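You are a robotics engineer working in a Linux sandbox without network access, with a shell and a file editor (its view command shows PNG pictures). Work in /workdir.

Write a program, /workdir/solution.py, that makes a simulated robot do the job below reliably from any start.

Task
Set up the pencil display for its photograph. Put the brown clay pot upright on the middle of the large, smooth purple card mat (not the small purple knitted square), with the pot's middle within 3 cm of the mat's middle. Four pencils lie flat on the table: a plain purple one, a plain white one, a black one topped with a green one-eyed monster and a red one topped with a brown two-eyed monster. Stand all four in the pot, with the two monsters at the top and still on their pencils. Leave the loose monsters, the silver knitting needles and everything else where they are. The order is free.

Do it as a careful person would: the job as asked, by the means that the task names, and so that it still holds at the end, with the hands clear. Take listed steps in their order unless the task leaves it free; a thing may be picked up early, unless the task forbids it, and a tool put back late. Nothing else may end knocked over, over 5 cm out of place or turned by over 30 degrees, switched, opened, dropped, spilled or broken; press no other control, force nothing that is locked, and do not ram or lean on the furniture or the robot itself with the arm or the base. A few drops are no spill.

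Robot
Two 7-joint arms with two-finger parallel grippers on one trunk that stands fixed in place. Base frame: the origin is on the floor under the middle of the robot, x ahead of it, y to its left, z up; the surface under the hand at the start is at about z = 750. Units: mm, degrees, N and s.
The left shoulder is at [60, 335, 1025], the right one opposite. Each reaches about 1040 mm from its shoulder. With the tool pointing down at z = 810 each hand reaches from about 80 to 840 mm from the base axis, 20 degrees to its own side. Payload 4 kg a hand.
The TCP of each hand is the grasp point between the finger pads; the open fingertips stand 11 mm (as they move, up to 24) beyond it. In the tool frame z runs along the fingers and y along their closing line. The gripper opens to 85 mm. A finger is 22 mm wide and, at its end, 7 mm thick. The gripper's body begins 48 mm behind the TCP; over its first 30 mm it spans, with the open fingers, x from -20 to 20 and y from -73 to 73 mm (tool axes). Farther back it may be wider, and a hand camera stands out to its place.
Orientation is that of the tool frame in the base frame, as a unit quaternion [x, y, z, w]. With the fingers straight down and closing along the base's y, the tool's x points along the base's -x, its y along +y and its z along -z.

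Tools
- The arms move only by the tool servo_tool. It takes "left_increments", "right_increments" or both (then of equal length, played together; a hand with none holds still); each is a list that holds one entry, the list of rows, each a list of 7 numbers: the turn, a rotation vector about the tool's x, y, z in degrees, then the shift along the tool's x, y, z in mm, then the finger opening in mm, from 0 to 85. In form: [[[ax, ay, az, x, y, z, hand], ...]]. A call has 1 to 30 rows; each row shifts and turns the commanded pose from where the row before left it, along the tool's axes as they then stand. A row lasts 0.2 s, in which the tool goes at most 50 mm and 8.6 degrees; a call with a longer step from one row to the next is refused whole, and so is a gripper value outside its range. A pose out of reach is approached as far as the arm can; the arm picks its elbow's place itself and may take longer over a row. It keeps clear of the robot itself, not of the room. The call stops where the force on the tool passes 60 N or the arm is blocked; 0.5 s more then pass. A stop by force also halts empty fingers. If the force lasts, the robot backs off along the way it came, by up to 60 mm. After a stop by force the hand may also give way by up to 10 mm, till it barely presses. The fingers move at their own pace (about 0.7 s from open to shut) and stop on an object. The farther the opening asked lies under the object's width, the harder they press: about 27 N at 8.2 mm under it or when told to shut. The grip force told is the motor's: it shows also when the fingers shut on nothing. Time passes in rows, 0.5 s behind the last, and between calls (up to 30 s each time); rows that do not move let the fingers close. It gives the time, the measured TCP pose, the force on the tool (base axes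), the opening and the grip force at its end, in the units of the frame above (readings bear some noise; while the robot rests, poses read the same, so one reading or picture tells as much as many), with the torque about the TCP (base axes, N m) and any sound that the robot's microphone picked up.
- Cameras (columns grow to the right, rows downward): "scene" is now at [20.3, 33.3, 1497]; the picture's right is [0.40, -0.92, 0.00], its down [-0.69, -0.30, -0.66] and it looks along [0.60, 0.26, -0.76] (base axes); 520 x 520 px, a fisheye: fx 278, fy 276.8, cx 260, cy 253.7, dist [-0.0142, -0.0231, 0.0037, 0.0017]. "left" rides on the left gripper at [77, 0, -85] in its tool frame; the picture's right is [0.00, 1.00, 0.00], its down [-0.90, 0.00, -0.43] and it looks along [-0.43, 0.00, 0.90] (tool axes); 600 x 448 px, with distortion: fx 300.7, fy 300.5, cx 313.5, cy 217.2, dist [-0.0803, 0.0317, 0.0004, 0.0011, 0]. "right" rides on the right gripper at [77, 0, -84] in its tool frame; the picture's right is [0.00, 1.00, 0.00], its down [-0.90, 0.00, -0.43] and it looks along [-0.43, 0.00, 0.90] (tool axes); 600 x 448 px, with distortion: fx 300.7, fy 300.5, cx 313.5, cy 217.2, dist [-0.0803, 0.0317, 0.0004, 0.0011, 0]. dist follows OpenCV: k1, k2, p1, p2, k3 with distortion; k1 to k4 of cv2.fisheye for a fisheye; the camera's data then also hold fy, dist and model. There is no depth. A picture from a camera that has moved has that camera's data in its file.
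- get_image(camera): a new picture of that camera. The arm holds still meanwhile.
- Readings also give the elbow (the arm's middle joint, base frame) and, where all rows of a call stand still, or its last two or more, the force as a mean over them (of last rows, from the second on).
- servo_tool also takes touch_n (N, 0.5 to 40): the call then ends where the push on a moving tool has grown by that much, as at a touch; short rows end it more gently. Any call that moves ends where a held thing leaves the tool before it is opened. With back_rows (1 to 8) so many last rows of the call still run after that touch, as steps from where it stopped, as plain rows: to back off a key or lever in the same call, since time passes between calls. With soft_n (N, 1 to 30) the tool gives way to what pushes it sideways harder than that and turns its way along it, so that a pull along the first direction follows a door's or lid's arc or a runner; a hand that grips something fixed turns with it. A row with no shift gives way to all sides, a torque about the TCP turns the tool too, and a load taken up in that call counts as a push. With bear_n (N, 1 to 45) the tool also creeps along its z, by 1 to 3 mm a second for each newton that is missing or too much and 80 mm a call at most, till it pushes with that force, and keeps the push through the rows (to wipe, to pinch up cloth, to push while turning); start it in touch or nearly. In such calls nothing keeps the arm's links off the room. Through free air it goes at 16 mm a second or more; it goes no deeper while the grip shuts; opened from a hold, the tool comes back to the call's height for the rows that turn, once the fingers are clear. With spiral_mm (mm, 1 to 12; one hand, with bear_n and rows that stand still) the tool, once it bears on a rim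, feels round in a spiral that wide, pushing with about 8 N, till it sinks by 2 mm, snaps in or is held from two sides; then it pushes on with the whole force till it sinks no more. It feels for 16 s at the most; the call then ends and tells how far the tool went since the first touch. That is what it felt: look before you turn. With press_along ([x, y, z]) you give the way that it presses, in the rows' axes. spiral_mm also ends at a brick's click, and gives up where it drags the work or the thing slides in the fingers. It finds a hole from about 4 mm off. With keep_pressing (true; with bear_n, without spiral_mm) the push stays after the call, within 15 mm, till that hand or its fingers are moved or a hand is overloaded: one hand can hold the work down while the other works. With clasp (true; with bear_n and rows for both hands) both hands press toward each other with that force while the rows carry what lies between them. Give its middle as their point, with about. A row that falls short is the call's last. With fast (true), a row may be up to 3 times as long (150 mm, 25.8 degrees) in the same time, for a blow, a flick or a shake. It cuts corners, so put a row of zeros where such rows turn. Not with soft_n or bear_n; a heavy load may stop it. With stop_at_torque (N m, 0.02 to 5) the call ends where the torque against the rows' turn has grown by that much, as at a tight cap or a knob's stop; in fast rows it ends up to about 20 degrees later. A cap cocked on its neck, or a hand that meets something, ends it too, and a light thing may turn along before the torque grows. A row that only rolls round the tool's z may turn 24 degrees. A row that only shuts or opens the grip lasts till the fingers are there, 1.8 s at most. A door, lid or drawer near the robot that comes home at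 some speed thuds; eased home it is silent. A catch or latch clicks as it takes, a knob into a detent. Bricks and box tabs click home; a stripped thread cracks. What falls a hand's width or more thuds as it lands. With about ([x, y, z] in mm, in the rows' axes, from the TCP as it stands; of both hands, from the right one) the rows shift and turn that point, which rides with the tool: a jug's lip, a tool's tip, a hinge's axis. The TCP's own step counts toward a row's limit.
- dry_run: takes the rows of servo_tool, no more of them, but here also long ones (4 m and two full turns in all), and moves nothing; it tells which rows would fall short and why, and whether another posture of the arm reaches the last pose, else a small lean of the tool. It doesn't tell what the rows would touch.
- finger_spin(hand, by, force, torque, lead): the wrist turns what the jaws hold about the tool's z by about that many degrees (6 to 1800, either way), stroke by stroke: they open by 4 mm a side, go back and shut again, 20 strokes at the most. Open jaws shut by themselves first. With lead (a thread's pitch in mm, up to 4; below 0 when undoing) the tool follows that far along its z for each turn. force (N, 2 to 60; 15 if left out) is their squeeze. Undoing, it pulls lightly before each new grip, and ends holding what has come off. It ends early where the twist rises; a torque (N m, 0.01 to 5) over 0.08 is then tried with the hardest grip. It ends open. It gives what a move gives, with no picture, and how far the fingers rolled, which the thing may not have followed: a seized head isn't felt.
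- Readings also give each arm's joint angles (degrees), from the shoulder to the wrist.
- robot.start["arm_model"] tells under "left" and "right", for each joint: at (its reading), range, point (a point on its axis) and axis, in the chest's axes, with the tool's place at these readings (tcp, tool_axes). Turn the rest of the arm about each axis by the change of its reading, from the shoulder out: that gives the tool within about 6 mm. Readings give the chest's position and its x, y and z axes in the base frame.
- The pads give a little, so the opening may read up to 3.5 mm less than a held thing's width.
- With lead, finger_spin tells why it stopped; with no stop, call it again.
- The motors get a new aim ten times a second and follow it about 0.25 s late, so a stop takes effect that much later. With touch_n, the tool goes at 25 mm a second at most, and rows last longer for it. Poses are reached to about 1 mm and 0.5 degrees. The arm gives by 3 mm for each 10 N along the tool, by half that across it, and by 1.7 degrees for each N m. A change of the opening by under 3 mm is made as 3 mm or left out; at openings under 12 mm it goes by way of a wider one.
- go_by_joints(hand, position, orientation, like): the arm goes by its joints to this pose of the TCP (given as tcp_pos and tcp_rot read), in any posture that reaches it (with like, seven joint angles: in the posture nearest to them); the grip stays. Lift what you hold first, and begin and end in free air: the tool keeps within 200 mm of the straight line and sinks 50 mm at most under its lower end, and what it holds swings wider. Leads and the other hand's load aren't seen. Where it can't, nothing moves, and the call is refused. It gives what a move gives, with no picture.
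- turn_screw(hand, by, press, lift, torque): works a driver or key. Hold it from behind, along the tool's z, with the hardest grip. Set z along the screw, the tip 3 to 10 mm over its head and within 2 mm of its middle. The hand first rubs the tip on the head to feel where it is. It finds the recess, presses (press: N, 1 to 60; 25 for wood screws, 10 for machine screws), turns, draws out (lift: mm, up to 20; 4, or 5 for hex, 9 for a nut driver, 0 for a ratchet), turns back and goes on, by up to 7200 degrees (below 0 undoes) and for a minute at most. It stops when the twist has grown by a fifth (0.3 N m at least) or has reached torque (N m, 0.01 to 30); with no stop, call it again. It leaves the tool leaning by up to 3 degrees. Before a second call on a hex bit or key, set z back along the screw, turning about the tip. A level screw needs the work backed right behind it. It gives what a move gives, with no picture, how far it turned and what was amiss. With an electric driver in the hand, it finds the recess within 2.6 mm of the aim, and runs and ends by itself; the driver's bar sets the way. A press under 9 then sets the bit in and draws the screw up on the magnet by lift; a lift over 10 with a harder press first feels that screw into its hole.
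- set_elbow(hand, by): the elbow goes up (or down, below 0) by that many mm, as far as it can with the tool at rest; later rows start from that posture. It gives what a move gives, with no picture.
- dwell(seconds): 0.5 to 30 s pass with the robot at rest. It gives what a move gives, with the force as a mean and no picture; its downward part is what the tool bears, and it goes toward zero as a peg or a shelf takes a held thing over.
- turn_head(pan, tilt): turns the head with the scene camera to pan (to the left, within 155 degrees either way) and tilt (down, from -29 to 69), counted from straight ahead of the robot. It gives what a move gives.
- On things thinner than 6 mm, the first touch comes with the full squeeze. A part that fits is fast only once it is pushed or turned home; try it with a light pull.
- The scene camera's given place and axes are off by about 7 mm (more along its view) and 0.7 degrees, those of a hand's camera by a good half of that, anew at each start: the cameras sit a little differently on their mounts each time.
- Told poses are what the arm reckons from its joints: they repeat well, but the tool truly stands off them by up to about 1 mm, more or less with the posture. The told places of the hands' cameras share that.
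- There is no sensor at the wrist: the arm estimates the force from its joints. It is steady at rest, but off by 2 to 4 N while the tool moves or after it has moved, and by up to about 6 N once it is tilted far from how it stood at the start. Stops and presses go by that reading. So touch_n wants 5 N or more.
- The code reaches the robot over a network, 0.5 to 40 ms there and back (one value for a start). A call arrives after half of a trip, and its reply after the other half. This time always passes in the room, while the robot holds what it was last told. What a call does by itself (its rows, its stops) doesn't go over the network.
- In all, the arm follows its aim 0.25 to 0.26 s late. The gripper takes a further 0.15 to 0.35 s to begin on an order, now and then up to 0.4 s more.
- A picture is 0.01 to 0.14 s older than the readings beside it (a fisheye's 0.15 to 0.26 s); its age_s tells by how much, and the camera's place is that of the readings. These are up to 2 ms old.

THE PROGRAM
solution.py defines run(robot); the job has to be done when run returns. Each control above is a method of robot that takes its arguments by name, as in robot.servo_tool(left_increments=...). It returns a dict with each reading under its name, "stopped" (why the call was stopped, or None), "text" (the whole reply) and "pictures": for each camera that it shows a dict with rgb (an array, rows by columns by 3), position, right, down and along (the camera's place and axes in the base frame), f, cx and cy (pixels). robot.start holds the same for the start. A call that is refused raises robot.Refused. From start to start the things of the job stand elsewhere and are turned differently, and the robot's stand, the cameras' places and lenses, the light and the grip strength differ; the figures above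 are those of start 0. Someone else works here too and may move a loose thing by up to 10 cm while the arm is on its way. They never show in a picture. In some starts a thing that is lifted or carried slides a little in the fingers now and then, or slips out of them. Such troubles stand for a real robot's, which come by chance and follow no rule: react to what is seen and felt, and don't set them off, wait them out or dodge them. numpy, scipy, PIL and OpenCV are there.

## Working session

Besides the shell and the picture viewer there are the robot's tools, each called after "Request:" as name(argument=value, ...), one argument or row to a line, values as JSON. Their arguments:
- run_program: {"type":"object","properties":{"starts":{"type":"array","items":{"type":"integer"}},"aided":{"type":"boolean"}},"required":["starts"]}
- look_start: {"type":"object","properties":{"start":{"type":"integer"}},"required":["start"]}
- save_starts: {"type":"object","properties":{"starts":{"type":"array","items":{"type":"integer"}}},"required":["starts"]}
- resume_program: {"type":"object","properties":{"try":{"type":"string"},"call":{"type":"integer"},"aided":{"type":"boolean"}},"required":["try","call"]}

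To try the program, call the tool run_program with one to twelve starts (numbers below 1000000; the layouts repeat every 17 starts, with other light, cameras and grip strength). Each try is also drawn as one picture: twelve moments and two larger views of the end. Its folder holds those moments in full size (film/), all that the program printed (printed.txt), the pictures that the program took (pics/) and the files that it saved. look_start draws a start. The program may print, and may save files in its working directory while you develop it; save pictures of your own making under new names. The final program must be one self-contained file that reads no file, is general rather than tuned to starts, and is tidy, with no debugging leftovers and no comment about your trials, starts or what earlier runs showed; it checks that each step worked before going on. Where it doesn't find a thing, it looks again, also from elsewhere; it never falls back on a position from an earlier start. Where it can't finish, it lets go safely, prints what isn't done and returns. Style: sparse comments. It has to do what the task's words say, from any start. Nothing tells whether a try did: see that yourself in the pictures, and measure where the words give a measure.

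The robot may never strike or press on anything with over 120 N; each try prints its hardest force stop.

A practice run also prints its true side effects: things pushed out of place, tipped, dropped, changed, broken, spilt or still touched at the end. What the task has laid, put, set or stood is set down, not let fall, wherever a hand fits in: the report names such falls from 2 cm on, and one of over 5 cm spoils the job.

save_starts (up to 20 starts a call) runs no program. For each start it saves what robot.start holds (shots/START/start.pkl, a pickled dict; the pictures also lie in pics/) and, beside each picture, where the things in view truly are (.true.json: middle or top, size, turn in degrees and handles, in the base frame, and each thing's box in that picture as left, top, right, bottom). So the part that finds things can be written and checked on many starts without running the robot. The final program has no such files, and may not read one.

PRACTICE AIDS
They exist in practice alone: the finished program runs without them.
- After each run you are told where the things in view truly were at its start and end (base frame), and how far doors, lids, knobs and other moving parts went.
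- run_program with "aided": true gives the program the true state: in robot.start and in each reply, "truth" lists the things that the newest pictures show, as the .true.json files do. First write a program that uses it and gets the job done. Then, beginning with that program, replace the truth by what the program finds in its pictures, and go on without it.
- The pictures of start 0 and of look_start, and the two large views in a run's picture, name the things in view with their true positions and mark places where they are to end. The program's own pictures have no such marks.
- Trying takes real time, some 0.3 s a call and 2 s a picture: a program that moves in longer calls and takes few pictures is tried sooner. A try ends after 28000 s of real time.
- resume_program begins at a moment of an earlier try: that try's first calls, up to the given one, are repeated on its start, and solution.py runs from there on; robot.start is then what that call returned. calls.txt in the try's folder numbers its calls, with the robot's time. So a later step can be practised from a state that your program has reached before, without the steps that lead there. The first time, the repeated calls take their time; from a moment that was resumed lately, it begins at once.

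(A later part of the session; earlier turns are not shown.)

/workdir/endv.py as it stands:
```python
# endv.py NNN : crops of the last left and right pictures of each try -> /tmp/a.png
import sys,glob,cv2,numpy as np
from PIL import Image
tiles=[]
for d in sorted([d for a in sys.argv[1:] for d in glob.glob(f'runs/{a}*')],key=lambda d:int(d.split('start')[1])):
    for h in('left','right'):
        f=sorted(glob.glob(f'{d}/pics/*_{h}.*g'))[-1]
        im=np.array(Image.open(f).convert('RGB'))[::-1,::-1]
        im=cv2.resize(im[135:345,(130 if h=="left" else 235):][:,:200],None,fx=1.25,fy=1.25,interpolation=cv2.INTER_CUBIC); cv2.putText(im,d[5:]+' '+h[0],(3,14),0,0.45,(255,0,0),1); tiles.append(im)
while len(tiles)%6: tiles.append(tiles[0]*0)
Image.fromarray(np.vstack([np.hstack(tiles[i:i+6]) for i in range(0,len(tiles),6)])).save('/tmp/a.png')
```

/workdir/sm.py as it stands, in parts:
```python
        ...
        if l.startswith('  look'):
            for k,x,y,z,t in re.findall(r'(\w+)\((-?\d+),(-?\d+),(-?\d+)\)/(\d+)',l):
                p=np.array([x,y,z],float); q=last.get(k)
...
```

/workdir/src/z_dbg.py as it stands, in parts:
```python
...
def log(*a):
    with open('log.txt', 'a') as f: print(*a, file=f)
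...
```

Request:
run_program(
  starts=[46,47,48,49,50,57,59,60],
  aided=true,
)

```text
start 46: the program ran to its end; ended at 337 s after 192 calls; force stops 0; side effects: none; picture: runs/019_start46/film.png
truly, at the start (base frame, mm): clay pot middle [613.0, 7.0, 783.0], turned 139.0 degrees; display mat middle [836.0, 0.0, 751.0], turned -90.0 degrees; blunt pencil middle [520.0, 115.0, 754.0], turned -90.0 degrees; clay pot top [613.0, 7.0, 755.0], turned 139.0 degrees; blunt pencil middle [440.0, -140.0, 754.0], turned -90.0 degrees; pencil middle [413.0, 36.0, 761.0], turned -14.0 degrees; pencil middle [309.0, -25.0, 759.0], turned -92.0 degrees; three-eyed monster topper middle [538.0, -211.0, 771.0], turned -76.0 degrees; eyeless monster topper middle [535.0, -309.0, 766.0], turned -98.0 degrees; knitting mill crank middle [590.0, 431.0, 918.0], turned to 0.0 degrees (shut 0.0, open 360.0); shaggy monster topper middle [638.0, -235.0, 773.0], turned -110.0 degrees; eyeless monster topper middle [629.0, -306.0, 766.0], turned -80.0 degrees; row counter button middle [560.0, 235.0, 774.0], slid to -0.0 (shut 0.0, open 4.0); yarn oddment middle [520.0, 300.0, 766.0], turned -90.0 degrees; row counter middle [570.0, 235.0, 761.0], turned -90.0 degrees; knitted square middle [526.0, -434.0, 753.0], its own corners [[487.0, -381.0, 754.0], [494.0, -482.0, 753.0], [563.0, -487.0, 753.0], [556.0, -387.0, 753.0]], 100% lying open
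truly, at the end (base frame, mm): clay pot middle [834.0, -4.0, 784.0], turned 140.0 degrees; display mat middle [836.0, 0.0, 751.0], turned -90.0 degrees; blunt pencil middle [847.0, 16.0, 823.0], turned 102.0 degrees; clay pot top [834.0, -4.0, 756.0], turned 140.0 degrees; blunt pencil middle [855.0, 10.0, 823.0], turned -160.0 degrees; pencil middle [843.0, -20.0, 813.0], turned -2.0 degrees; pencil middle [834.0, 14.0, 825.0], turned 136.0 degrees; knitting mill crank middle [590.0, 431.0, 918.0], turned to 0.0 degrees (shut 0.0, open 360.0); needle ring middle [590.0, 545.0, 901.0], turned to 0.0 degrees (shut 0.0, open 360.0); yarn oddment middle [520.0, 300.0, 766.0], turned -90.0 degrees; eyeless monster topper middle [535.0, -309.0, 766.0], turned -98.0 degrees; yarn oddment middle [580.0, 312.0, 766.0], turned -40.0 degrees; knitted square middle [526.0, -434.0, 753.0], its own corners [[487.0, -381.0, 754.0], [494.0, -482.0, 753.0], [563.0, -487.0, 753.0], [556.0, -387.0, 753.0]], 100% lying open; three-eyed monster topper middle [538.0, -211.0, 771.0], turned -76.0 degrees; row counter middle [570.0, 235.0, 761.0], turned -90.0 degrees; eyeless monster topper middle [629.0, -306.0, 766.0], turned -80.0 degrees
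truly, parts that move: knitting mill crank turns from 0 (shut) to 360 (open) degrees: 0 at the start, 0 to 0 on the way, 0 at the end; row counter button slides from 0 (shut) to 4 (open) mm: -0 at the start, -0 to -0 on the way, -0 at the end; needle ring turns from 0 (shut) to 360 (open) degrees: 0 at the start, 0 to 0 on the way, 0 at the end; counter reset button slides from 0 (shut) to 4 (open) mm: -0 at the start, -0 to -0 on the way, -0 at the end
The display is set up.

start 47: the program ran to its end; ended at 333 s after 188 calls; force stops 0; side effects: none; picture: runs/019_start47/film.png
truly, at the start (base frame, mm): clay pot middle [542.0, -69.0, 783.0], turned 137.0 degrees; display mat middle [836.0, 0.0, 751.0], turned -90.0 degrees; blunt pencil middle [520.0, 115.0, 754.0], turned -90.0 degrees; clay pot top [542.0, -69.0, 755.0], turned 137.0 degrees; blunt pencil middle [440.0, -140.0, 754.0], turned -90.0 degrees; pencil middle [413.0, 36.0, 761.0], turned -14.0 degrees; pencil middle [309.0, -25.0, 759.0], turned -92.0 degrees; three-eyed monster topper middle [538.0, -211.0, 771.0], turned -76.0 degrees; row counter button middle [560.0, 235.0, 774.0], slid to -0.0 (shut 0.0, open 4.0); eyeless monster topper middle [535.0, -309.0, 766.0], turned -98.0 degrees; row counter middle [570.0, 235.0, 761.0], turned -90.0 degrees; yarn strand middle [634.0, 145.0, 751.0]; shaggy monster topper middle [638.0, -235.0, 773.0], turned -110.0 degrees; yarn oddment middle [520.0, 300.0, 766.0], turned -90.0 degrees; eyeless monster topper middle [629.0, -306.0, 766.0], turned -80.0 degrees; yarn oddment middle [580.0, 312.0, 766.0], turned -40.0 degrees
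truly, at the end (base frame, mm): clay pot middle [836.0, 0.0, 784.0], turned 139.0 degrees; display mat middle [836.0, 0.0, 751.0], turned -90.0 degrees; blunt pencil middle [849.0, 19.0, 823.0], turned 127.0 degrees; clay pot top [836.0, 0.0, 756.0], turned 139.0 degrees; pencil middle [839.0, -18.0, 812.0], turned -9.0 degrees; pencil middle [829.0, 24.0, 823.0], turned 81.0 degrees; knitting mill crank middle [590.0, 431.0, 918.0], turned to 0.0 degrees (shut 0.0, open 360.0); needle ring middle [590.0, 545.0, 901.0], turned to 0.0 degrees (shut 0.0, open 360.0); yarn oddment middle [520.0, 300.0, 766.0], turned -90.0 degrees; eyeless monster topper middle [535.0, -309.0, 766.0], turned -98.0 degrees; yarn oddment middle [580.0, 312.0, 766.0], turned -40.0 degrees; knitted square middle [526.0, -434.0, 753.0], its own corners [[487.0, -381.0, 754.0], [494.0, -482.0, 753.0], [563.0, -487.0, 753.0], [556.0, -387.0, 753.0]], 100% lying open; three-eyed monster topper middle [538.0, -211.0, 771.0], turned -76.0 degrees; row counter middle [570.0, 235.0, 761.0], turned -90.0 degrees; eyeless monster topper middle [629.0, -306.0, 766.0], turned -80.0 degrees; knitted eye middle [510.0, -535.0, 764.0], turned -90.0 degrees
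truly, parts that move: row counter button slides from 0 (shut) to 4 (open) mm: -0 at the start, -0 to -0 on the way, -0 at the end; knitting mill crank turns from 0 (shut) to 360 (open) degrees: 0 at the start, 0 to 0 on the way, 0 at the end; needle ring turns from 0 (shut) to 360 (open) degrees: 0 at the start, 0 to 0 on the way, 0 at the end; counter reset button slides from 0 (shut) to 4 (open) mm: -0 at the start, -0 to -0 on the way, -0 at the end
The display is set up.

start 48: the program ran to its end; ended at 540 s after 330 calls; force stops 0; side effects: none; picture: runs/019_start48/film.png
truly, at the start (base frame, mm): clay pot middle [650.0, -24.0, 783.0], turned -73.0 degrees; display mat middle [836.0, 0.0, 751.0], turned -90.0 degrees; blunt pencil middle [520.0, 115.0, 754.0], turned -90.0 degrees; clay pot top [650.0, -24.0, 755.0], turned -73.0 degrees; blunt pencil middle [440.0, -140.0, 754.0], turned -90.0 degrees; pencil middle [413.0, 36.0, 761.0], turned -14.0 degrees; pencil middle [309.0, -25.0, 759.0], turned -92.0 degrees; row counter button middle [560.0, 235.0, 774.0], slid to -0.0 (shut 0.0, open 4.0); row counter middle [570.0, 235.0, 761.0], turned -90.0 degrees; eyeless monster topper middle [535.0, -309.0, 766.0], turned -98.0 degrees; three-eyed monster topper middle [538.0, -211.0, 771.0], turned -76.0 degrees; yarn strand middle [634.0, 145.0, 751.0]; yarn oddment middle [520.0, 300.0, 766.0], turned -90.0 degrees; yarn oddment middle [580.0, 312.0, 766.0], turned -40.0 degrees; knitting mill crank middle [590.0, 431.0, 918.0], turned to 0.0 degrees (shut 0.0, open 360.0); eyeless monster topper middle [629.0, -306.0, 766.0], turned -80.0 degrees
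truly, at the end (base frame, mm): clay pot middle [833.0, 0.0, 784.0], turned -76.0 degrees; display mat middle [836.0, 0.0, 751.0], turned -90.0 degrees; blunt pencil middle [850.0, 17.0, 823.0], turned 180.0 degrees; clay pot top [833.0, 0.0, 756.0], turned -76.0 degrees; blunt pencil middle [859.0, -5.0, 827.0], turned -156.0 degrees; pencil middle [821.0, -23.0, 822.0], turned -114.0 degrees; pencil middle [831.0, 25.0, 823.0], turned 125.0 degrees; knitting mill crank middle [590.0, 431.0, 918.0], turned to 0.0 degrees (shut 0.0, open 360.0); needle ring middle [590.0, 545.0, 901.0], turned to 0.0 degrees (shut 0.0, open 360.0); yarn oddment middle [520.0, 300.0, 766.0], turned -90.0 degrees; eyeless monster topper middle [535.0, -309.0, 766.0], turned -98.0 degrees; yarn oddment middle [580.0, 312.0, 766.0], turned -40.0 degrees; knitted square middle [526.0, -434.0, 753.0], its own corners [[487.0, -381.0, 754.0], [494.0, -482.0, 753.0], [563.0, -487.0, 753.0], [556.0, -387.0, 753.0]], 100% lying open; three-eyed monster topper middle [538.0, -211.0, 771.0], turned -76.0 degrees; row counter middle [570.0, 235.0, 761.0], turned -90.0 degrees; eyeless monster topper middle [629.0, -306.0, 766.0], turned -80.0 degrees
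truly, parts that move: row counter button slides from 0 (shut) to 4 (open) mm: -0 at the start, -0 to -0 on the way, -0 at the end; knitting mill crank turns from 0 (shut) to 360 (open) degrees: 0 at the start, 0 to 0 on the way, 0 at the end; needle ring turns from 0 (shut) to 360 (open) degrees: 0 at the start, 0 to 0 on the way, 0 at the end; counter reset button slides from 0 (shut) to 4 (open) mm: -0 at the start, -0 to -0 on the way, -0 at the end
Looking again: the black pencil is no longer where it was
Looking again: the black pencil is no longer where it was
Looking again: the black pencil is nowhere to be seen
Looking again: the black pencil is no longer where it was
Looking again: the black pencil is nowhere to be seen
Not done: the black pencil is not in the pot

start 49: the program ran to its end; ended at 326 s after 184 calls; force stops 0; side effects: none; picture: runs/019_start49/film.png
truly, at the start (base frame, mm): clay pot middle [600.0, -157.0, 783.0], turned 97.0 degrees; display mat middle [836.0, -50.0, 751.0], turned -90.0 degrees; blunt pencil middle [520.0, 65.0, 754.0], turned -90.0 degrees; clay pot top [600.0, -157.0, 755.0], turned 97.0 degrees; blunt pencil middle [440.0, -190.0, 754.0], turned -90.0 degrees; pencil middle [413.0, -14.0, 761.0], turned -14.0 degrees; pencil middle [309.0, -75.0, 759.0], turned -92.0 degrees; row counter button middle [560.0, 185.0, 774.0], slid to -0.0 (shut 0.0, open 4.0); row counter middle [570.0, 185.0, 761.0], turned -90.0 degrees; yarn strand middle [634.0, 95.0, 751.0]; yarn oddment middle [520.0, 250.0, 766.0], turned -90.0 degrees; yarn oddment middle [580.0, 262.0, 766.0], turned -40.0 degrees; knitting mill crank middle [590.0, 381.0, 918.0], turned to 0.0 degrees (shut 0.0, open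 360.0); three-eyed monster topper middle [538.0, -261.0, 771.0], turned -76.0 degrees; yarn oddment middle [640.0, 250.0, 766.0], turned 10.0 degrees; eyeless monster topper middle [535.0, -359.0, 766.0], turned -98.0 degrees
truly, at the end (base frame, mm): clay pot middle [838.0, -49.0, 784.0], turned 96.0 degrees; display mat middle [836.0, -50.0, 751.0], turned -90.0 degrees; blunt pencil middle [849.0, -28.0, 822.0], turned 161.0 degrees; clay pot top [838.0, -49.0, 756.0], turned 96.0 degrees; blunt pencil middle [863.0, -45.0, 824.0], turned -100.0 degrees; pencil middle [835.0, -67.0, 813.0], turned -58.0 degrees; pencil middle [834.0, -24.0, 823.0], turned 127.0 degrees; knitting mill crank middle [590.0, 381.0, 918.0], turned to 0.0 degrees (shut 0.0, open 360.0); needle ring middle [590.0, 495.0, 901.0], turned to 0.0 degrees (shut 0.0, open 360.0); eyeless monster topper middle [535.0, -359.0, 766.0], turned -98.0 degrees; three-eyed monster topper middle [538.0, -261.0, 771.0], turned -76.0 degrees; yarn oddment middle [520.0, 250.0, 766.0], turned -90.0 degrees; yarn oddment middle [580.0, 262.0, 766.0], turned -40.0 degrees; knitted square middle [526.0, -484.0, 753.0], its own corners [[487.0, -431.0, 754.0], [494.0, -532.0, 753.0], [563.0, -537.0, 753.0], [556.0, -437.0, 753.0]], 100% lying open; eyeless monster topper middle [629.0, -356.0, 766.0], turned -80.0 degrees; shaggy monster topper middle [638.0, -285.0, 773.0], turned -110.0 degrees
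truly, parts that move: row counter button slides from 0 (shut) to 4 (open) mm: -0 at the start, -0 to -0 on the way, -0 at the end; knitting mill crank turns from 0 (shut) to 360 (open) degrees: 0 at the start, 0 to 0 on the way, 0 at the end; needle ring turns from 0 (shut) to 360 (open) degrees: 0 at the start, 0 to 0 on the way, 0 at the end; counter reset button slides from 0 (shut) to 4 (open) mm: -0 at the start, -0 to -0 on the way, -0 at the end
The display is set up.

start 50: the program ran to its end; ended at 317 s after 185 calls; force stops 0; side effects: none; picture: runs/019_start50/film.png
truly, at the start (base frame, mm): clay pot middle [562.0, -119.0, 783.0], turned -27.0 degrees; display mat middle [836.0, 0.0, 751.0], turned -90.0 degrees; blunt pencil middle [520.0, 115.0, 754.0], turned -90.0 degrees; clay pot top [562.0, -119.0, 755.0], turned -27.0 degrees; blunt pencil middle [440.0, -140.0, 754.0], turned -90.0 degrees; pencil middle [413.0, 36.0, 761.0], turned -14.0 degrees; pencil middle [309.0, -25.0, 759.0], turned -92.0 degrees; row counter button middle [560.0, 235.0, 774.0], slid to -0.0 (shut 0.0, open 4.0); three-eyed monster topper middle [538.0, -211.0, 771.0], turned -76.0 degrees; row counter middle [570.0, 235.0, 761.0], turned -90.0 degrees; eyeless monster topper middle [535.0, -309.0, 766.0], turned -98.0 degrees; yarn oddment middle [520.0, 300.0, 766.0], turned -90.0 degrees; yarn strand middle [634.0, 145.0, 751.0]; yarn oddment middle [580.0, 312.0, 766.0], turned -40.0 degrees; shaggy monster topper middle [638.0, -235.0, 773.0], turned -110.0 degrees; knitting mill crank middle [590.0, 431.0, 918.0], turned to 0.0 degrees (shut 0.0, open 360.0)
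truly, at the end (base frame, mm): clay pot middle [835.0, -1.0, 784.0], turned -26.0 degrees; display mat middle [836.0, 0.0, 751.0], turned -90.0 degrees; blunt pencil middle [847.0, 20.0, 823.0], turned 121.0 degrees; clay pot top [835.0, -1.0, 756.0], turned -26.0 degrees; blunt pencil middle [854.0, 16.0, 824.0], turned 177.0 degrees; pencil middle [842.0, -21.0, 816.0], turned -11.0 degrees; pencil middle [832.0, 20.0, 824.0], turned 149.0 degrees; knitting mill crank middle [590.0, 431.0, 918.0], turned to 0.0 degrees (shut 0.0, open 360.0); needle ring middle [590.0, 545.0, 901.0], turned to 0.0 degrees (shut 0.0, open 360.0); yarn oddment middle [520.0, 300.0, 766.0], turned -90.0 degrees; eyeless monster topper middle [535.0, -309.0, 766.0], turned -98.0 degrees; yarn oddment middle [580.0, 312.0, 766.0], turned -40.0 degrees; knitted square middle [526.0, -434.0, 753.0], its own corners [[487.0, -381.0, 754.0], [494.0, -482.0, 753.0], [563.0, -487.0, 753.0], [556.0, -387.0, 753.0]], 100% lying open; three-eyed monster topper middle [538.0, -211.0, 771.0], turned -76.0 degrees; row counter middle [570.0, 235.0, 761.0], turned -90.0 degrees; eyeless monster topper middle [629.0, -306.0, 766.0], turned -80.0 degrees
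truly, parts that move: row counter button slides from 0 (shut) to 4 (open) mm: -0 at the start, -0 to -0 on the way, -0 at the end; knitting mill crank turns from 0 (shut) to 360 (open) degrees: 0 at the start, 0 to 0 on the way, 0 at the end; needle ring turns from 0 (shut) to 360 (open) degrees: 0 at the start, 0 to 0 on the way, 0 at the end; counter reset button slides from 0 (shut) to 4 (open) mm: -0 at the start, -0 to -0 on the way, -0 at the end
The display is set up.

start 57: the program ran to its end; ended at 311 s after 180 calls; force stops 0; side effects: none; picture: runs/019_start57/film.png
truly, at the start (base frame, mm): clay pot middle [562.0, -28.0, 783.0], turned -128.0 degrees; display mat middle [836.0, 0.0, 751.0], turned -90.0 degrees; blunt pencil middle [520.0, 115.0, 754.0], turned -90.0 degrees; clay pot top [562.0, -28.0, 755.0], turned -128.0 degrees; blunt pencil middle [440.0, -140.0, 754.0], turned -90.0 degrees; pencil middle [413.0, 36.0, 761.0], turned -14.0 degrees; pencil middle [309.0, -25.0, 759.0], turned -92.0 degrees; eyeless monster topper middle [535.0, -309.0, 766.0], turned -98.0 degrees; row counter button middle [560.0, 235.0, 774.0], slid to -0.0 (shut 0.0, open 4.0); eyeless monster topper middle [629.0, -306.0, 766.0], turned -80.0 degrees; three-eyed monster topper middle [538.0, -211.0, 771.0], turned -76.0 degrees; shaggy monster topper middle [638.0, -235.0, 773.0], turned -110.0 degrees; knitting mill crank middle [590.0, 431.0, 918.0], turned to 0.0 degrees (shut 0.0, open 360.0); yarn oddment middle [520.0, 300.0, 766.0], turned -90.0 degrees; row counter middle [570.0, 235.0, 761.0], turned -90.0 degrees; yarn oddment middle [580.0, 312.0, 766.0], turned -40.0 degrees
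truly, at the end (base frame, mm): clay pot middle [835.0, 5.0, 784.0], turned -127.0 degrees; display mat middle [836.0, 0.0, 751.0], turned -90.0 degrees; blunt pencil middle [849.0, 24.0, 824.0], turned 162.0 degrees; clay pot top [835.0, 5.0, 756.0], turned -127.0 degrees; blunt pencil middle [856.0, 19.0, 824.0], turned -99.0 degrees; pencil middle [844.0, -11.0, 812.0], turned -26.0 degrees; pencil middle [821.0, 29.0, 825.0], turned -158.0 degrees; knitting mill crank middle [590.0, 431.0, 918.0], turned to 0.0 degrees (shut 0.0, open 360.0); needle ring middle [590.0, 545.0, 901.0], turned to 0.0 degrees (shut 0.0, open 360.0); yarn oddment middle [520.0, 300.0, 766.0], turned -90.0 degrees; eyeless monster topper middle [535.0, -309.0, 766.0], turned -98.0 degrees; yarn oddment middle [580.0, 312.0, 766.0], turned -40.0 degrees; knitted square middle [526.0, -434.0, 753.0], its own corners [[487.0, -381.0, 754.0], [494.0, -482.0, 753.0], [563.0, -487.0, 753.0], [556.0, -387.0, 753.0]], 100% lying open; three-eyed monster topper middle [538.0, -211.0, 771.0], turned -76.0 degrees; row counter middle [570.0, 235.0, 761.0], turned -90.0 degrees; eyeless monster topper middle [629.0, -306.0, 766.0], turned -80.0 degrees
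truly, parts that move: row counter button slides from 0 (shut) to 4 (open) mm: -0 at the start, -0 to -0 on the way, -0 at the end; knitting mill crank turns from 0 (shut) to 360 (open) degrees: 0 at the start, 0 to 0 on the way, 0 at the end; needle ring turns from 0 (shut) to 360 (open) degrees: 0 at the start, 0 to 0 on the way, 0 at the end; counter reset button slides from 0 (shut) to 4 (open) mm: -0 at the start, -0 to -0 on the way, -0 at the end
The display is set up.

start 59: the program ran to its end; ended at 332 s after 189 calls; force stops 0; side effects: none; picture: runs/019_start59/film.png
truly, at the start (base frame, mm): clay pot middle [559.0, -34.0, 783.0], turned -158.0 degrees; display mat middle [836.0, 0.0, 751.0], turned -90.0 degrees; blunt pencil middle [520.0, 115.0, 754.0], turned -90.0 degrees; clay pot top [559.0, -34.0, 755.0], turned -158.0 degrees; blunt pencil middle [440.0, -140.0, 754.0], turned -90.0 degrees; pencil middle [413.0, 36.0, 761.0], turned -14.0 degrees; pencil middle [309.0, -25.0, 759.0], turned -92.0 degrees; three-eyed monster topper middle [538.0, -211.0, 771.0], turned -76.0 degrees; knitting mill crank middle [590.0, 431.0, 918.0], turned to 0.0 degrees (shut 0.0, open 360.0); eyeless monster topper middle [535.0, -309.0, 766.0], turned -98.0 degrees; row counter button middle [560.0, 235.0, 774.0], slid to -0.0 (shut 0.0, open 4.0); shaggy monster topper middle [638.0, -235.0, 773.0], turned -110.0 degrees; yarn oddment middle [520.0, 300.0, 766.0], turned -90.0 degrees; row counter middle [570.0, 235.0, 761.0], turned -90.0 degrees; eyeless monster topper middle [629.0, -306.0, 766.0], turned -80.0 degrees; yarn oddment middle [580.0, 312.0, 766.0], turned -40.0 degrees
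truly, at the end (base frame, mm): clay pot middle [837.0, 1.0, 784.0], turned -160.0 degrees; display mat middle [836.0, 0.0, 751.0], turned -90.0 degrees; blunt pencil middle [853.0, 19.0, 823.0], turned -127.0 degrees; clay pot top [837.0, 1.0, 756.0], turned -160.0 degrees; blunt pencil middle [860.0, 13.0, 823.0], turned -79.0 degrees; pencil middle [845.0, -16.0, 813.0], turned -7.0 degrees; pencil middle [833.0, 26.0, 823.0], turned 124.0 degrees; knitting mill crank middle [590.0, 431.0, 918.0], turned to 0.0 degrees (shut 0.0, open 360.0); needle ring middle [590.0, 545.0, 901.0], turned to 0.0 degrees (shut 0.0, open 360.0); yarn oddment middle [520.0, 300.0, 766.0], turned -90.0 degrees; eyeless monster topper middle [535.0, -309.0, 766.0], turned -98.0 degrees; yarn oddment middle [580.0, 312.0, 766.0], turned -40.0 degrees; knitted square middle [526.0, -434.0, 753.0], its own corners [[487.0, -381.0, 754.0], [494.0, -482.0, 753.0], [563.0, -487.0, 753.0], [556.0, -387.0, 753.0]], 100% lying open; three-eyed monster topper middle [538.0, -211.0, 771.0], turned -76.0 degrees; row counter middle [570.0, 235.0, 761.0], turned -90.0 degrees; eyeless monster topper middle [629.0, -306.0, 766.0], turned -80.0 degrees
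truly, parts that move: knitting mill crank turns from 0 (shut) to 360 (open) degrees: 0 at the start, 0 to 0 on the way, 0 at the end; row counter button slides from 0 (shut) to 4 (open) mm: -0 at the start, -0 to -0 on the way, -0 at the end; needle ring turns from 0 (shut) to 360 (open) degrees: 0 at the start, 0 to 0 on the way, 0 at the end
The display is set up.

start 60: the program ran to its end; ended at 311 s after 187 calls; force stops 0; side effects: none; picture: runs/019_start60/film.png
truly, at the start (base frame, mm): clay pot middle [546.0, -133.0, 783.0], turned 163.0 degrees; display mat middle [836.0, -50.0, 751.0], turned -90.0 degrees; blunt pencil middle [520.0, 65.0, 754.0], turned -90.0 degrees; clay pot top [546.0, -133.0, 755.0], turned 163.0 degrees; blunt pencil middle [440.0, -190.0, 754.0], turned -90.0 degrees; pencil middle [413.0, -14.0, 761.0], turned -14.0 degrees; pencil middle [309.0, -75.0, 759.0], turned -92.0 degrees; eyeless monster topper middle [535.0, -359.0, 766.0], turned -98.0 degrees; three-eyed monster topper middle [538.0, -261.0, 771.0], turned -76.0 degrees; eyeless monster topper middle [629.0, -356.0, 766.0], turned -80.0 degrees; knitted square middle [526.0, -484.0, 753.0], its own corners [[487.0, -431.0, 754.0], [494.0, -532.0, 753.0], [563.0, -537.0, 753.0], [556.0, -437.0, 753.0]], 100% lying open; row counter button middle [560.0, 185.0, 774.0], slid to -0.0 (shut 0.0, open 4.0); shaggy monster topper middle [638.0, -285.0, 773.0], turned -110.0 degrees; knitting mill crank middle [590.0, 381.0, 918.0], turned to 0.0 degrees (shut 0.0, open 360.0); yarn oddment middle [520.0, 250.0, 766.0], turned -90.0 degrees; row counter middle [570.0, 185.0, 761.0], turned -90.0 degrees
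truly, at the end (base frame, mm): clay pot middle [838.0, -50.0, 784.0], turned 164.0 degrees; display mat middle [836.0, -50.0, 751.0], turned -90.0 degrees; blunt pencil middle [857.0, -36.0, 821.0], turned 175.0 degrees; clay pot top [838.0, -50.0, 756.0], turned 164.0 degrees; blunt pencil middle [863.0, -56.0, 828.0], turned 120.0 degrees; pencil middle [840.0, -69.0, 814.0], turned -36.0 degrees; pencil middle [833.0, -26.0, 822.0], turned 93.0 degrees; knitting mill crank middle [590.0, 381.0, 918.0], turned to 0.0 degrees (shut 0.0, open 360.0); needle ring middle [590.0, 495.0, 901.0], turned to 0.0 degrees (shut 0.0, open 360.0); eyeless monster topper middle [535.0, -359.0, 766.0], turned -98.0 degrees; yarn oddment middle [520.0, 250.0, 766.0], turned -90.0 degrees; three-eyed monster topper middle [538.0, -261.0, 771.0], turned -76.0 degrees; yarn oddment middle [580.0, 262.0, 766.0], turned -40.0 degrees; knitted square middle [526.0, -484.0, 753.0], its own corners [[487.0, -431.0, 754.0], [494.0, -532.0, 753.0], [563.0, -537.0, 753.0], [556.0, -437.0, 753.0]], 100% lying open; eyeless monster topper middle [629.0, -356.0, 766.0], turned -80.0 degrees; shaggy monster topper middle [638.0, -285.0, 773.0], turned -110.0 degrees
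truly, parts that move: row counter button slides from 0 (shut) to 4 (open) mm: -0 at the start, -0 to -0 on the way, -0 at the end; knitting mill crank turns from 0 (shut) to 360 (open) degrees: 0 at the start, 0 to 0 on the way, 0 at the end; needle ring turns from 0 (shut) to 360 (open) degrees: 0 at the start, 0 to 0 on the way, 0 at the end; counter reset button slides from 0 (shut) to 4 (open) mm: -0 at the start, -0 to -0 on the way, -0 at the end
The display is set up.
```

```bash
cd /workdir; python sm.py 019; grep -h "> finish" runs/019*/log.txt; grep -n "" runs/019_start48/log.txt | sed -n '/> stand left black/,$p' | head -60 | cut -c1-210; python endv.py 019
```

```text
019_start46    t337  we:34/34/z823 pe:57/28/z823 bk:-61/34/z813 rd:90/29/z825 | 18:MOVE pot [613   7 783]>[556 -22 783]
019_start47    t333  we:35/34/z823 pe:56/28/z823 bk:-81/34/z812 rd:106/33/z823 | 
019_start48    t540  we:-11/30/z827 pe:45/28/z823 bk:-118/52/z822 rd:95/32/z823 | 14:MOVE pot [650 -24 783]>[584  18 783] | 182:black pencil is no longer where it was | 241:black pencil is no longer where it was | 261:black pencil is nowhere to be seen | 272:black pencil is no longer where it was | 292:black pencil is nowhere to be seen
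019_start49    t326  we:9/33/z824 pe:62/29/z822 bk:-99/36/z813 rd:99/32/z823 | 
019_start50    t317  we:42/33/z824 pe:60/28/z823 bk:-71/40/z816 rd:98/31/z824 | 
019_start57    t311  we:34/33/z824 pe:54/26/z824 bk:-61/34/z812 rd:120/43/z825 | 
019_start59    t332  we:28/34/z823 pe:48/28/z823 bk:-65/34/z813 rd:99/34/z823 | 14:MOVE pot [559 -34 783]>[630 -86 783]
019_start60    t311  we:-13/29/z828 pe:36/31/z821 bk:-84/32/z814 rd:102/34/z822 | 
> finish t325 cpu12 rss278
> finish t321 cpu12 rss275
> finish t526 cpu19 rss265
> finish t312 cpu12 rss273
> finish t305 cpu12 rss277
> finish t299 cpu12 rss270
> finish t319 cpu12 rss275
> finish t298 cpu12 rss279
140:> stand left black t220 cpu8 rss265
141:   insertion [ 0  0 10 17] [0.5 1.2 0. ]
142:   plan cost 5.4 best 5.4
143:   t229 left travel [726.  -9. 948.] 4 [ 15.  57. -41.  98. -42. -68.  62.] dq1 far32
144:  look 41 see_held right t229  pot(833,0,784)/0 white(858,2,822)/35 purple(853,10,819)/34 black(733,-5,927)/16 red(309,-25,759)/84
145:   see_held (array([ 0.5,  0.5, -0. ]), 0.8, 0.96, 0.71)
146:   drift [0. 0. 0.]
147:   helderr black [ 1.9  0.5 -2.3] tilt-1 held [-87.7   0.   24.8] [ 1.   0.  -0.1] False
148:  look 42 see_held right t235  pot(833,0,784)/0 white(858,2,822)/35 purple(853,10,819)/34 black(845,-25,921)/16 red(309,-25,759)/84
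149:   see_held (array([ 1. ,  0.5, -0. ]), 0.84, 1.0, 0.73)
150:   drift [-0.5 -0.5  0. ]
151:   helderr black [ 1.3 -0.1 -3.4] tilt-0 held [-87.4   0.   26.9] [ 1.   0.  -0.2] False
152:  look 43 see_held right t238  pot(833,0,784)/0 white(858,2,822)/35 purple(853,10,819)/34 black(842,-20,874)/16 red(309,-25,759)/84
153:   see_held (array([-0.5,  1. , -0. ]), 0.78, 0.92, 0.73)
154:   drift [-0.5 -0.5  0. ]
155:   helderr black [ 0.8  0.2 -3.7] tilt-1 held [-87.4   0.   27.1] [ 1.   0.  -0.2] False
156:> withdraw left black t244 cpu9 rss265
157:> inspect t248 cpu9 rss265
158:   t256 left travel [655. 177. 949.] 3 [-26.  42. -26. 104. -80.  36. -46.] dq1 far227
159:  look 44 sight_pot left t256  pot(833,0,784)/0 white(859,-1,824)/33 purple(850,17,823)/28 black(822,-23,822)/52 red(309,-25,759)/84
160:  look 45 sight_pot right t256  pot(833,0,784)/0 white(859,-1,824)/33 purple(850,17,823)/28 black(822,-23,822)/52 red(309,-25,759)/84
161:   pot [0.1 0.3 0. ] [array([-0.5,  1. ,  0. ]), array([-0.5, -0.5,  0. ])]
162:   standing? black (array([ 20.,  10., -12., -18.,   0.]), 0.18, array([36., 24.], dtype=float32), array([72., 34.], dtype=float32))
163:   standing? purple (array([-6.5, -2. , 20. , 10. , -4. ]), 0.24, array([72., 30.], dtype=float32), array([0, 0]))
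164:   standing? white (array([-16.5,  -3. ,  21. ,   2. ,   0. ]), 0.07, array([29., 35.], dtype=float32), array([0, 0]))
165:   t263 left travel [589.  51. 949.] 2 [   5.   35.  -37.  126.  -31.  -44. -145.] dq1 far95
166:  look 46 inspect left t263  pot(833,0,784)/0 white(859,-1,824)/33 purple(850,17,823)/28 black(822,-23,822)/52 red(309,-25,759)/84
167:   standing? black (array([ 18.5,  13. , -12. , -19. ,   4. ]), 0.18, array([35.,  6., 51.], dtype=float32), array([74., 40., 48.], dtype=float32))
168:   standing? white (array([-15., -12.,  22.,  -2.,   0.]), 0.26, array([28., 36., 90.], dtype=float32), array([0, 0, 0]))
169:   t272 right travel [ 610. -110.  949.] 3 [ -26.   42.  -51.  124.    2.  -27. -145.] dq4 far3
170:  look 47 inspect right t272  pot(833,0,784)/0 white(859,-1,824)/33 purple(850,17,823)/28 black(822,-23,822)/52 red(309,-25,759)/84
171:   standing? black (array([ 18.5,  13. , -12. , -18. ,   0. ]), 0.11, array([32., 22., 40., 23.], dtype=float32), array([69., 40., 20.,  0.], dtype=float32))
172:   = mat [833.5   1.6 750. ] pot [835.9   0.9 750. ] [('purple', 24, 26), ('white', 15, 33)]
173:> move_pencil black t272 cpu10 rss265
174:   t280 left travel [ 342.   40. 1041.] 3 [ 25.  11. -34.  99.  18.  66. -64.] dq1 far123
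175:  look 48 overview left t280  pot(833,0,784)/0 white(859,-1,824)/33 purple(850,17,823)/28 black(822,-23,822)/52 red(309,-25,759)/84
176:   t282 left travel [ 562.   40. 1041.] 1 [ 17.  34. -31.  66.  26.  76. -47.] dq1 far25
177:  look 49 overview left t282  pot(833,0,784)/0 white(859,-1,824)/33 purple(850,17,823)/28 black(822,-23,822)/52 red(309,-25,759)/84
178:   t285 left travel [ 620.   40. 1026.] 2 [ 15.  30. -37.  92.  68.  50. -85.] dq1 far28
179:  look 50 overview left t285  pot(833,0,784)/0 white(859,-1,824)/33 purple(850,17,823)/28 black(822,-23,822)/52 red(309,-25,759)/84
180:   plan cost 20.8 best 18.3
181:   t295 right travel [ 844. -110.  895.] 3 [   2.   72.  -28.   22.    1.   69. -105.] dq1 far135
182:  look 51 reach_pencil right t295  pot(833,0,784)/0 white(859,-1,824)/33 purple(850,17,823)/28 black(822,-23,822)/52 red(309,-25,759)/84
183:TROUBLE the black pencil is no longer where it was
184:> move_pencil black t295 cpu11 rss265
185:   t299 left travel [ 342.   40. 1041.] 1 [ 24.  11. -34.  98.  18.  67. -64.] dq0 far197
186:  look 52 overview left t299  pot(833,0,784)/0 white(859,-1,824)/33 purple(850,17,823)/28 black(822,-23,822)/52 red(309,-25,759)/84
187:   t301 left travel [ 562.   40. 1041.] 1 [ 17.  34. -31.  67.  25.  75. -47.] dq1 far168
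188:  look 53 overview left t301  pot(833,0,784)/0 white(859,-1,824)/33 purple(850,17,823)/28 black(822,-23,822)/52 red(309,-25,759)/84
189:   t304 left travel [ 620.   40. 1026.] 1 [ 15.  30. -37.  92.  68.  49. -85.] dq1 far135
190:  look 54 overview left t304  pot(833,0,784)/0 white(859,-1,824)/33 purple(850,17,823)/28 black(822,-23,822)/52 red(309,-25,759)/84
191:   t309 left travel [ 362.  220. 1041.] 2 [-10.  -5. -31. 113.   2.  60. -22.] dq4 far376
192:  look 55 overview left t309  pot(833,0,784)/0 white(859,-1,824)/33 purple(850,17,823)/28 black(822,-23,822)/52 red(309,-25,759)/84
193:   t315 right travel [ 362. -220. 1041.] 3 [-16.  -5. -37. 113.   1.  60. -21.] dq2 far253
194:  look 56 overview right t315  pot(833,0,784)/0 white(859,-1,824)/33 purple(850,17,823)/28 black(822,-23,822)/52 red(309,-25,759)/84
195:   t318 left travel [ 570.  220. 1037.] 1 [ -9.  22. -34.  86.  21.  60. -29.] dq0 far297
196:  look 57 overview left t318  pot(833,0,784)/0 white(859,-1,824)/33 purple(850,17,823)/28 black(822,-23,822)/52 red(309,-25,759)/84
197:   t320 right travel [ 570. -220. 1037.] 1 [ -8.  22. -32.  87.  20.  60. -29.] dq1 far253
198:  look 58 overview right t320  pot(833,0,784)/0 white(859,-1,824)/33 purple(850,17,823)/28 black(822,-23,822)/52 red(309,-25,759)/84
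199:   plan cost 15.5 best 15.5
```

View /tmp/a.png

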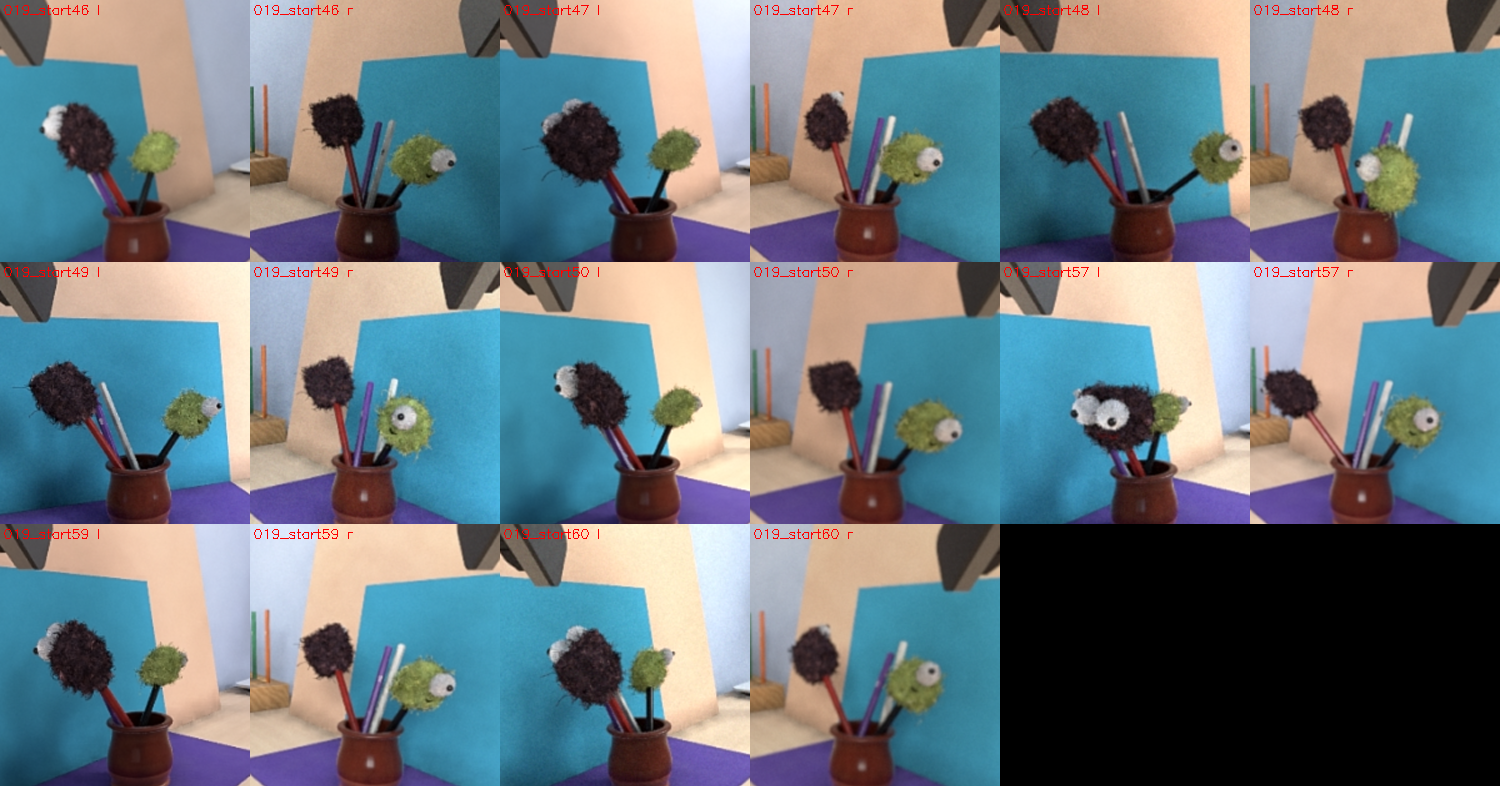

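```bash
cd /workdir && cat > ins.py <<'E'
# ins.py NNN... : per monster pencil: plan, pose before release (stage 3), pose after; tips relative to the pot
import sys,glob,re,pickle,numpy as np
np.set_printoptions(precision=0,suppress=True)
L_={'white':160,'purple':150,'black':135,'red':157}
for a in sys.argv[2:]:
  for d in sorted(glob.glob(f'runs/{a}*'),key=lambda d:int(d.split('start')[1])):
    cur=None
    for l in open(d+'/log.txt'):
        if l.startswith('> stand'): cur=l.split()[3]; wd=False
        elif 'insertion [' in l: plan=re.sub(r'\s+',' ',l[13:].strip())
        elif 'helderr' in l: he=re.sub(r'\s+',' ',l.split(cur)[1].split('held')[0]); 
        elif l.startswith('> withdraw'): wd=True
        elif l.startswith('  look') and cur:
            T={k:(np.array([x,y,z],float),int(t)) for k,x,y,z,t in re.findall(r'(\w+)\((-?\d+),(-?\d+),(-?\d+)\)/(\d+)',l)}
            f=lambda k,T:'%s%d/%d/%d'%(k[0],np.degrees(np.arctan2(*(T[k][0]-T['pot'][0])[1::-1])),T[k][1],T[k][0][2]-L_[k]/2*np.cos(np.radians(T[k][1]))-756) if k in T and 'pot' in T and T[k][0][2]>790 else ''
            if 'sight_pot' in l and wd:
                if cur in sys.argv[1].split(): print(d[5:].replace('_start',':'),plan,he,'| pre',*[f(k,B) for k in L_ if k!=cur],'| post',*[f(k,T) for k in L_])
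                cur=None
            B=T
E
python ins.py black 013 017 018 019; echo; python ins.py red 013 017 018 019
```

```text
013:6 [ 0 -5 20 17] [2.2 1.5 0. ]  [-0.3 -0.3 0.1] tilt-0  | pre w-6/34/0 p50/25/1  | post w-6/34/0 p50/25/1 b-101/31/0 
013:22 [ 0 -5 20 17] [2.1 1.1 0. ]  [-0. -0.2 -2. ] tilt-1  | pre w6/34/0 p50/29/1  | post w6/34/0 p50/29/1 b-92/29/0 
013:24 [ 0 0 20 17] [2.3 1.6 0. ]  [-2.1 0.2 -2.2] tilt0  | pre w-6/33/0 p67/25/1  | post w-6/33/0 p67/26/0 b-100/34/0 
017:0 [-10 5 30 24] [2.2 1. 0. ]  [-0.6 -0.5 -1.2] tilt1  | pre w16/35/0 p34/147/127  | post w45/34/0 p63/153/135 b-56/34/0 
017:1 [ 0 -5 20 17] [0.5 0.9 0. ]  [ 3.7 -0.2 -0.2] tilt-0  | pre w2/35/0 p21/34/0  | post w0/34/1 p30/32/0 b-43/44/13 
017:2 [-20 5 30 24] [1.7 1.4 0. ]  [ 2.9 0.2 -0.3] tilt0  | pre w11/35/0 p45/41/10  | post w36/34/0 p58/39/10 b-64/34/1 
017:4 [ 0 -5 20 17] [0.6 1.1 0. ]  [ 1.4 -0.2 -1.4] tilt-0  | pre w0/35/0 p19/146/127  | post w-4/33/0 p22/152/134 b-104/29/0 
018:34 [ 0 -5 20 17] [0.6 0.9 0. ]  [ 1.8 0.7 -1.6] tilt0  | pre w-13/32/1 p87/29/1  | post w-8/32/0 p62/31/0 b-77/35/0 
018:35 [ 0 -5 20 17] [0.7 1.3 0. ]  [ 0.6 0.1 -0.3] tilt0  | pre w9/35/0 p39/34/0  | post w2/34/1 p55/28/0 b-103/36/2 
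018:36 [-20 5 30 24] [1.4 1. 0. ]  [-2.2 -0.6 1.4] tilt0  | pre w13/35/0 p43/33/1  | post w43/34/0 p66/29/0 b-57/34/0 
018:37 [-20 5 40 24] [1.3 0.8 0. ]  [ 8.6 -0.5 1.4] tilt-0  | pre w11/35/0 p32/33/1  | post w30/35/1 p53/30/1 b-58/37/7 
018:38 [-20 5 20 24] [1.6 1.4 0. ]  [0.7 0.2 0. ] tilt0  | pre w11/35/0 p33/34/0  | post w43/34/0 p64/30/1 b-73/34/1 
018:39 [ 0 -5 20 17] [0.8 1.4 0. ]  [ 1. -0.1 0.4] tilt1  | pre w4/35/0 p26/35/1  | post w-4/34/0 p27/30/1 b-100/30/0 
018:41 [-10 5 40 24] [1.9 1.1 0. ]  [-0.3 0.9 -0.5] tilt1  | pre w13/35/0 p32/32/0  | post w41/34/0 p62/28/0 b-56/34/0 
018:43 [-20 5 40 24] [1.9 1.2 0. ]  [ 0.2 -0.5 -2.1] tilt1  | pre w11/35/0 p30/34/0  | post w41/34/0 p64/29/1 b-59/34/1 
018:44 [-20 5 30 24] [1.8 1.1 0. ]  [12.4 -0.1 -1.1] tilt-2  | pre w16/35/0 p37/32/1  | post w31/34/0 p50/30/1 b-63/36/4 
018:45 [ 0 -5 20 17] [0.8 1. 0. ]  [ 0.4 -0.2 -1.3] tilt-1  | pre w16/35/0 p36/32/0  | post w2/27/0 p27/31/0 b-75/30/0 
019:46 [-10 5 30 24] [1.7 1. 0. ]  [ 0.8 1.4 -4.1] tilt-2  | pre w16/35/0 p37/33/1  | post w33/34/0 p56/30/1 b-60/34/1 
019:47 [-20 5 20 24] [2. 1.1 0. ]  [-0.8 0.8 -0.5] tilt0  | pre w9/35/0 p30/33/1  | post w41/34/0 p64/27/1 b-80/35/0 
019:48 [ 0 0 10 17] [0.5 1.2 0. ]  [ 0.8 0.2 -3.7] tilt-1  | pre w4/35/0 p26/34/0  | post w-2/33/0 p45/28/0 b-115/52/24 
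019:49 [ 0 0 10 17] [1.4 1.1 0. ]  [-0.1 0.3 -1.3] tilt-1  | pre w6/35/0 p26/34/0  | post w0/33/0 p64/30/1 b-99/36/2 
019:50 [-20 5 50 24] [1.7 1.1 0. ]  [ 7.1 -0.1 1.1] tilt-1  | pre w9/35/0 p30/34/0  | post w46/34/0 p65/29/0 b-70/40/9 
019:57 [-20 5 50 24] [1.7 1.1 0. ]  [ 0.7 -2.9 0.3] tilt0  | pre w4/35/0 p24/34/0  | post w40/34/0 p62/28/0 b-63/34/0 
019:59 [-20 5 20 24] [1.9 0.8 0. ]  [-0.5 -0.3 -0.5] tilt-0  | pre w11/35/0 p32/33/1  | post w33/34/0 p56/29/0 b-67/34/0 
019:60 [ 0 -5 20 17] [0.6 1.2 0. ]  [ 0.3 0.5 -2.5] tilt-0  | pre w14/35/0 p37/33/1  | post w11/34/0 p51/29/1 b-98/28/0 

013:6 [ 0 9 10 24] [0. 1.2 0. ]  [-0.8 0.4 -2.3] tilt-0  | pre w4/32/1 p39/27/1 b-90/35/0 | post w4/32/1 p39/27/1 b-90/35/0 r90/33/0
013:22 [ 0 5 20 24] [0.7 1. 0. ]  [0.1 0.5 0.1] tilt-0  | pre w-18/30/0 p34/31/0 b-90/31/0 | post w-18/30/0 p34/31/0 b-90/31/0 r99/32/1
013:24 [10 9 10 24] [0. 0.9 0. ]  [-0.5 0. -1.6] tilt-0  | pre w8/32/2 p48/31/0 b-96/35/0 | post w8/32/2 p48/31/0 b-96/35/0 r101/33/0
017:0 [ 0 5 20 17] [0.1 0.3 0. ]  [-0.8 0.1 -0.9] tilt0  | pre w45/34/0 p63/153/135 b-56/34/0 | post w38/34/0 p63/154/137 b-56/34/0 r90/29/0
017:1 [-10 5 20 24] [0. 0.6 0. ]  [-1.4 -0.2 1.2] tilt0  | pre w0/34/1 p30/32/0 b-43/44/13 | post w-9/32/1 p30/31/0 b-48/35/6 r99/29/0
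017:2 [ 0 5 20 24] [0. 1. 0.]  [-2.8 0.5 -0.4] tilt-0  | pre w36/34/0 p58/39/10 b-64/34/1 | post w30/33/0 p51/28/0 b-62/33/0 r99/34/0
017:4 [ 0 5 10 24] [0. 1.3 0. ]  [-0. -0.8 -5.6] tilt-0  | pre w-4/33/0 p22/152/134 b-104/29/0 | post w0/32/1 p29/153/135 b-62/33/0 r90/31/0
018:34 [10 9 20 24] [0. 1. 0.]  [-1.1 -0.2 -1.9] tilt-0  | pre w-8/32/0 p62/31/0 b-77/35/0 | post w0/31/2 p61/34/0 b-76/35/0 r106/33/0
018:35 [ 0 9 10 24] [0. 0.9 0. ]  [-0.4 -0.1 -0.4] tilt-1  | pre w2/34/1 p55/28/0 b-103/36/2 | post w0/30/0 p36/32/0 b-103/35/0 r92/34/0
018:36 [ 0 5 20 17] [0. 0.7 0. ]  [-1.8 0.1 -1.7] tilt0  | pre w43/34/0 p66/29/0 b-57/34/0 | post w38/33/0 p62/28/0 b-57/34/0 r99/35/2
018:37 [ 0 5 20 17] [0. 0.3 0. ]  [-0.5 -0.7 -1.5] tilt-0  | pre w30/35/1 p53/30/1 b-58/37/7 | post w23/33/0 p45/27/1 b-57/37/6 r90/35/1
018:38 [ 0 9 20 24] [0.5 1.1 0. ]  [-0.9 -0.3 -1.9] tilt0  | pre w43/34/0 p64/30/1 b-73/34/1 | post w38/32/1 p59/30/1 b-67/33/0 r99/35/2
018:39 [ 0 5 10 24] [0. 0.9 0. ]  [-2.1 -0.1 0.5] tilt1  | pre w-4/34/0 p27/30/1 b-100/30/0 | post w-32/28/2 p12/32/0 b-93/32/0 r92/34/0
018:41 [ 0 5 20 17] [0. 0. 0.]  [-0.7 -0.4 -1.1] tilt-0  | pre w41/34/0 p62/28/0 b-56/34/0 | post w36/33/0 p56/27/0 b-56/34/0 r86/31/0
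018:43 [ 0 5 20 17] [0. 0.4 0. ]  [-0.5 -2. -1.3] tilt0  | pre w41/34/0 p64/29/1 b-59/34/1 | post w35/33/0 p55/27/0 b-59/34/1 r79/29/0
018:44 [ 0 5 20 24] [0. 1. 0.]  [-3.2 -0.1 -0.9] tilt0  | pre w31/34/0 p50/30/1 b-63/36/4 | post w19/34/0 p36/30/1 b-64/34/1 r99/33/1
018:45 [ 0 5 20 24] [0. 1.2 0. ]  [-0.2 -0.5 -1. ] tilt-1  | pre w2/27/0 p27/31/0 b-75/30/0 | post w0/27/0 p27/31/0 b-62/32/0 r87/36/1
019:46 [ 0 5 20 17] [0. 0.5 0. ]  [-0.9 -0.9 -2.9] tilt-0  | pre w33/34/0 p56/30/1 b-60/34/1 | post w33/34/0 p56/28/0 b-60/34/1 r90/29/0
019:47 [ 0 9 10 24] [0. 0.7 0. ]  [-2.7 0.7 -1.1] tilt1  | pre w41/34/0 p64/27/1 b-80/35/0 | post w34/34/0 p55/28/0 b-80/34/0 r106/33/1
019:48 [ 0 5 20 24] [0. 0.9 0. ]  [-1.5 -0.3 -2.9] tilt1  | pre w-2/33/0 p45/28/0 b-115/52/24 | post w-10/30/1 p45/28/0 b-117/52/24 r94/32/0
019:49 [ 0 9 10 24] [0.3 0.9 0. ]  [-3.3 -0.5 -5.4] tilt-1  | pre w0/33/0 p64/30/1 b-99/36/2 | post w9/33/0 p62/29/0 b-99/36/2 r99/32/0
019:50 [ 0 9 20 17] [0. 0.8 0. ]  [0.1 0.9 0.5] tilt-0  | pre w46/34/0 p65/29/0 b-70/40/9 | post w41/33/0 p60/28/0 b-70/40/8 r98/31/0
019:57 [ 0 5 20 17] [0. 0.2 0. ]  [-0.4 0.3 0.2] tilt0  | pre w40/34/0 p62/28/0 b-63/34/0 | post w33/33/0 p53/26/0 b-60/34/0 r120/43/11
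019:59 [ 0 9 20 24] [0. 0.8 0. ]  [-0.2 -0.5 0.1] tilt1  | pre w33/34/0 p56/29/0 b-67/34/0 | post w27/34/0 p48/28/0 b-64/34/1 r99/34/1
019:60 [ 0 5 10 24] [0. 0.8 0. ]  [-0.9 -0.5 -3.3] tilt-1  | pre w11/34/0 p51/29/1 b-98/28/0 | post w-13/29/2 p36/31/0 b-83/32/0 r101/34/0
```

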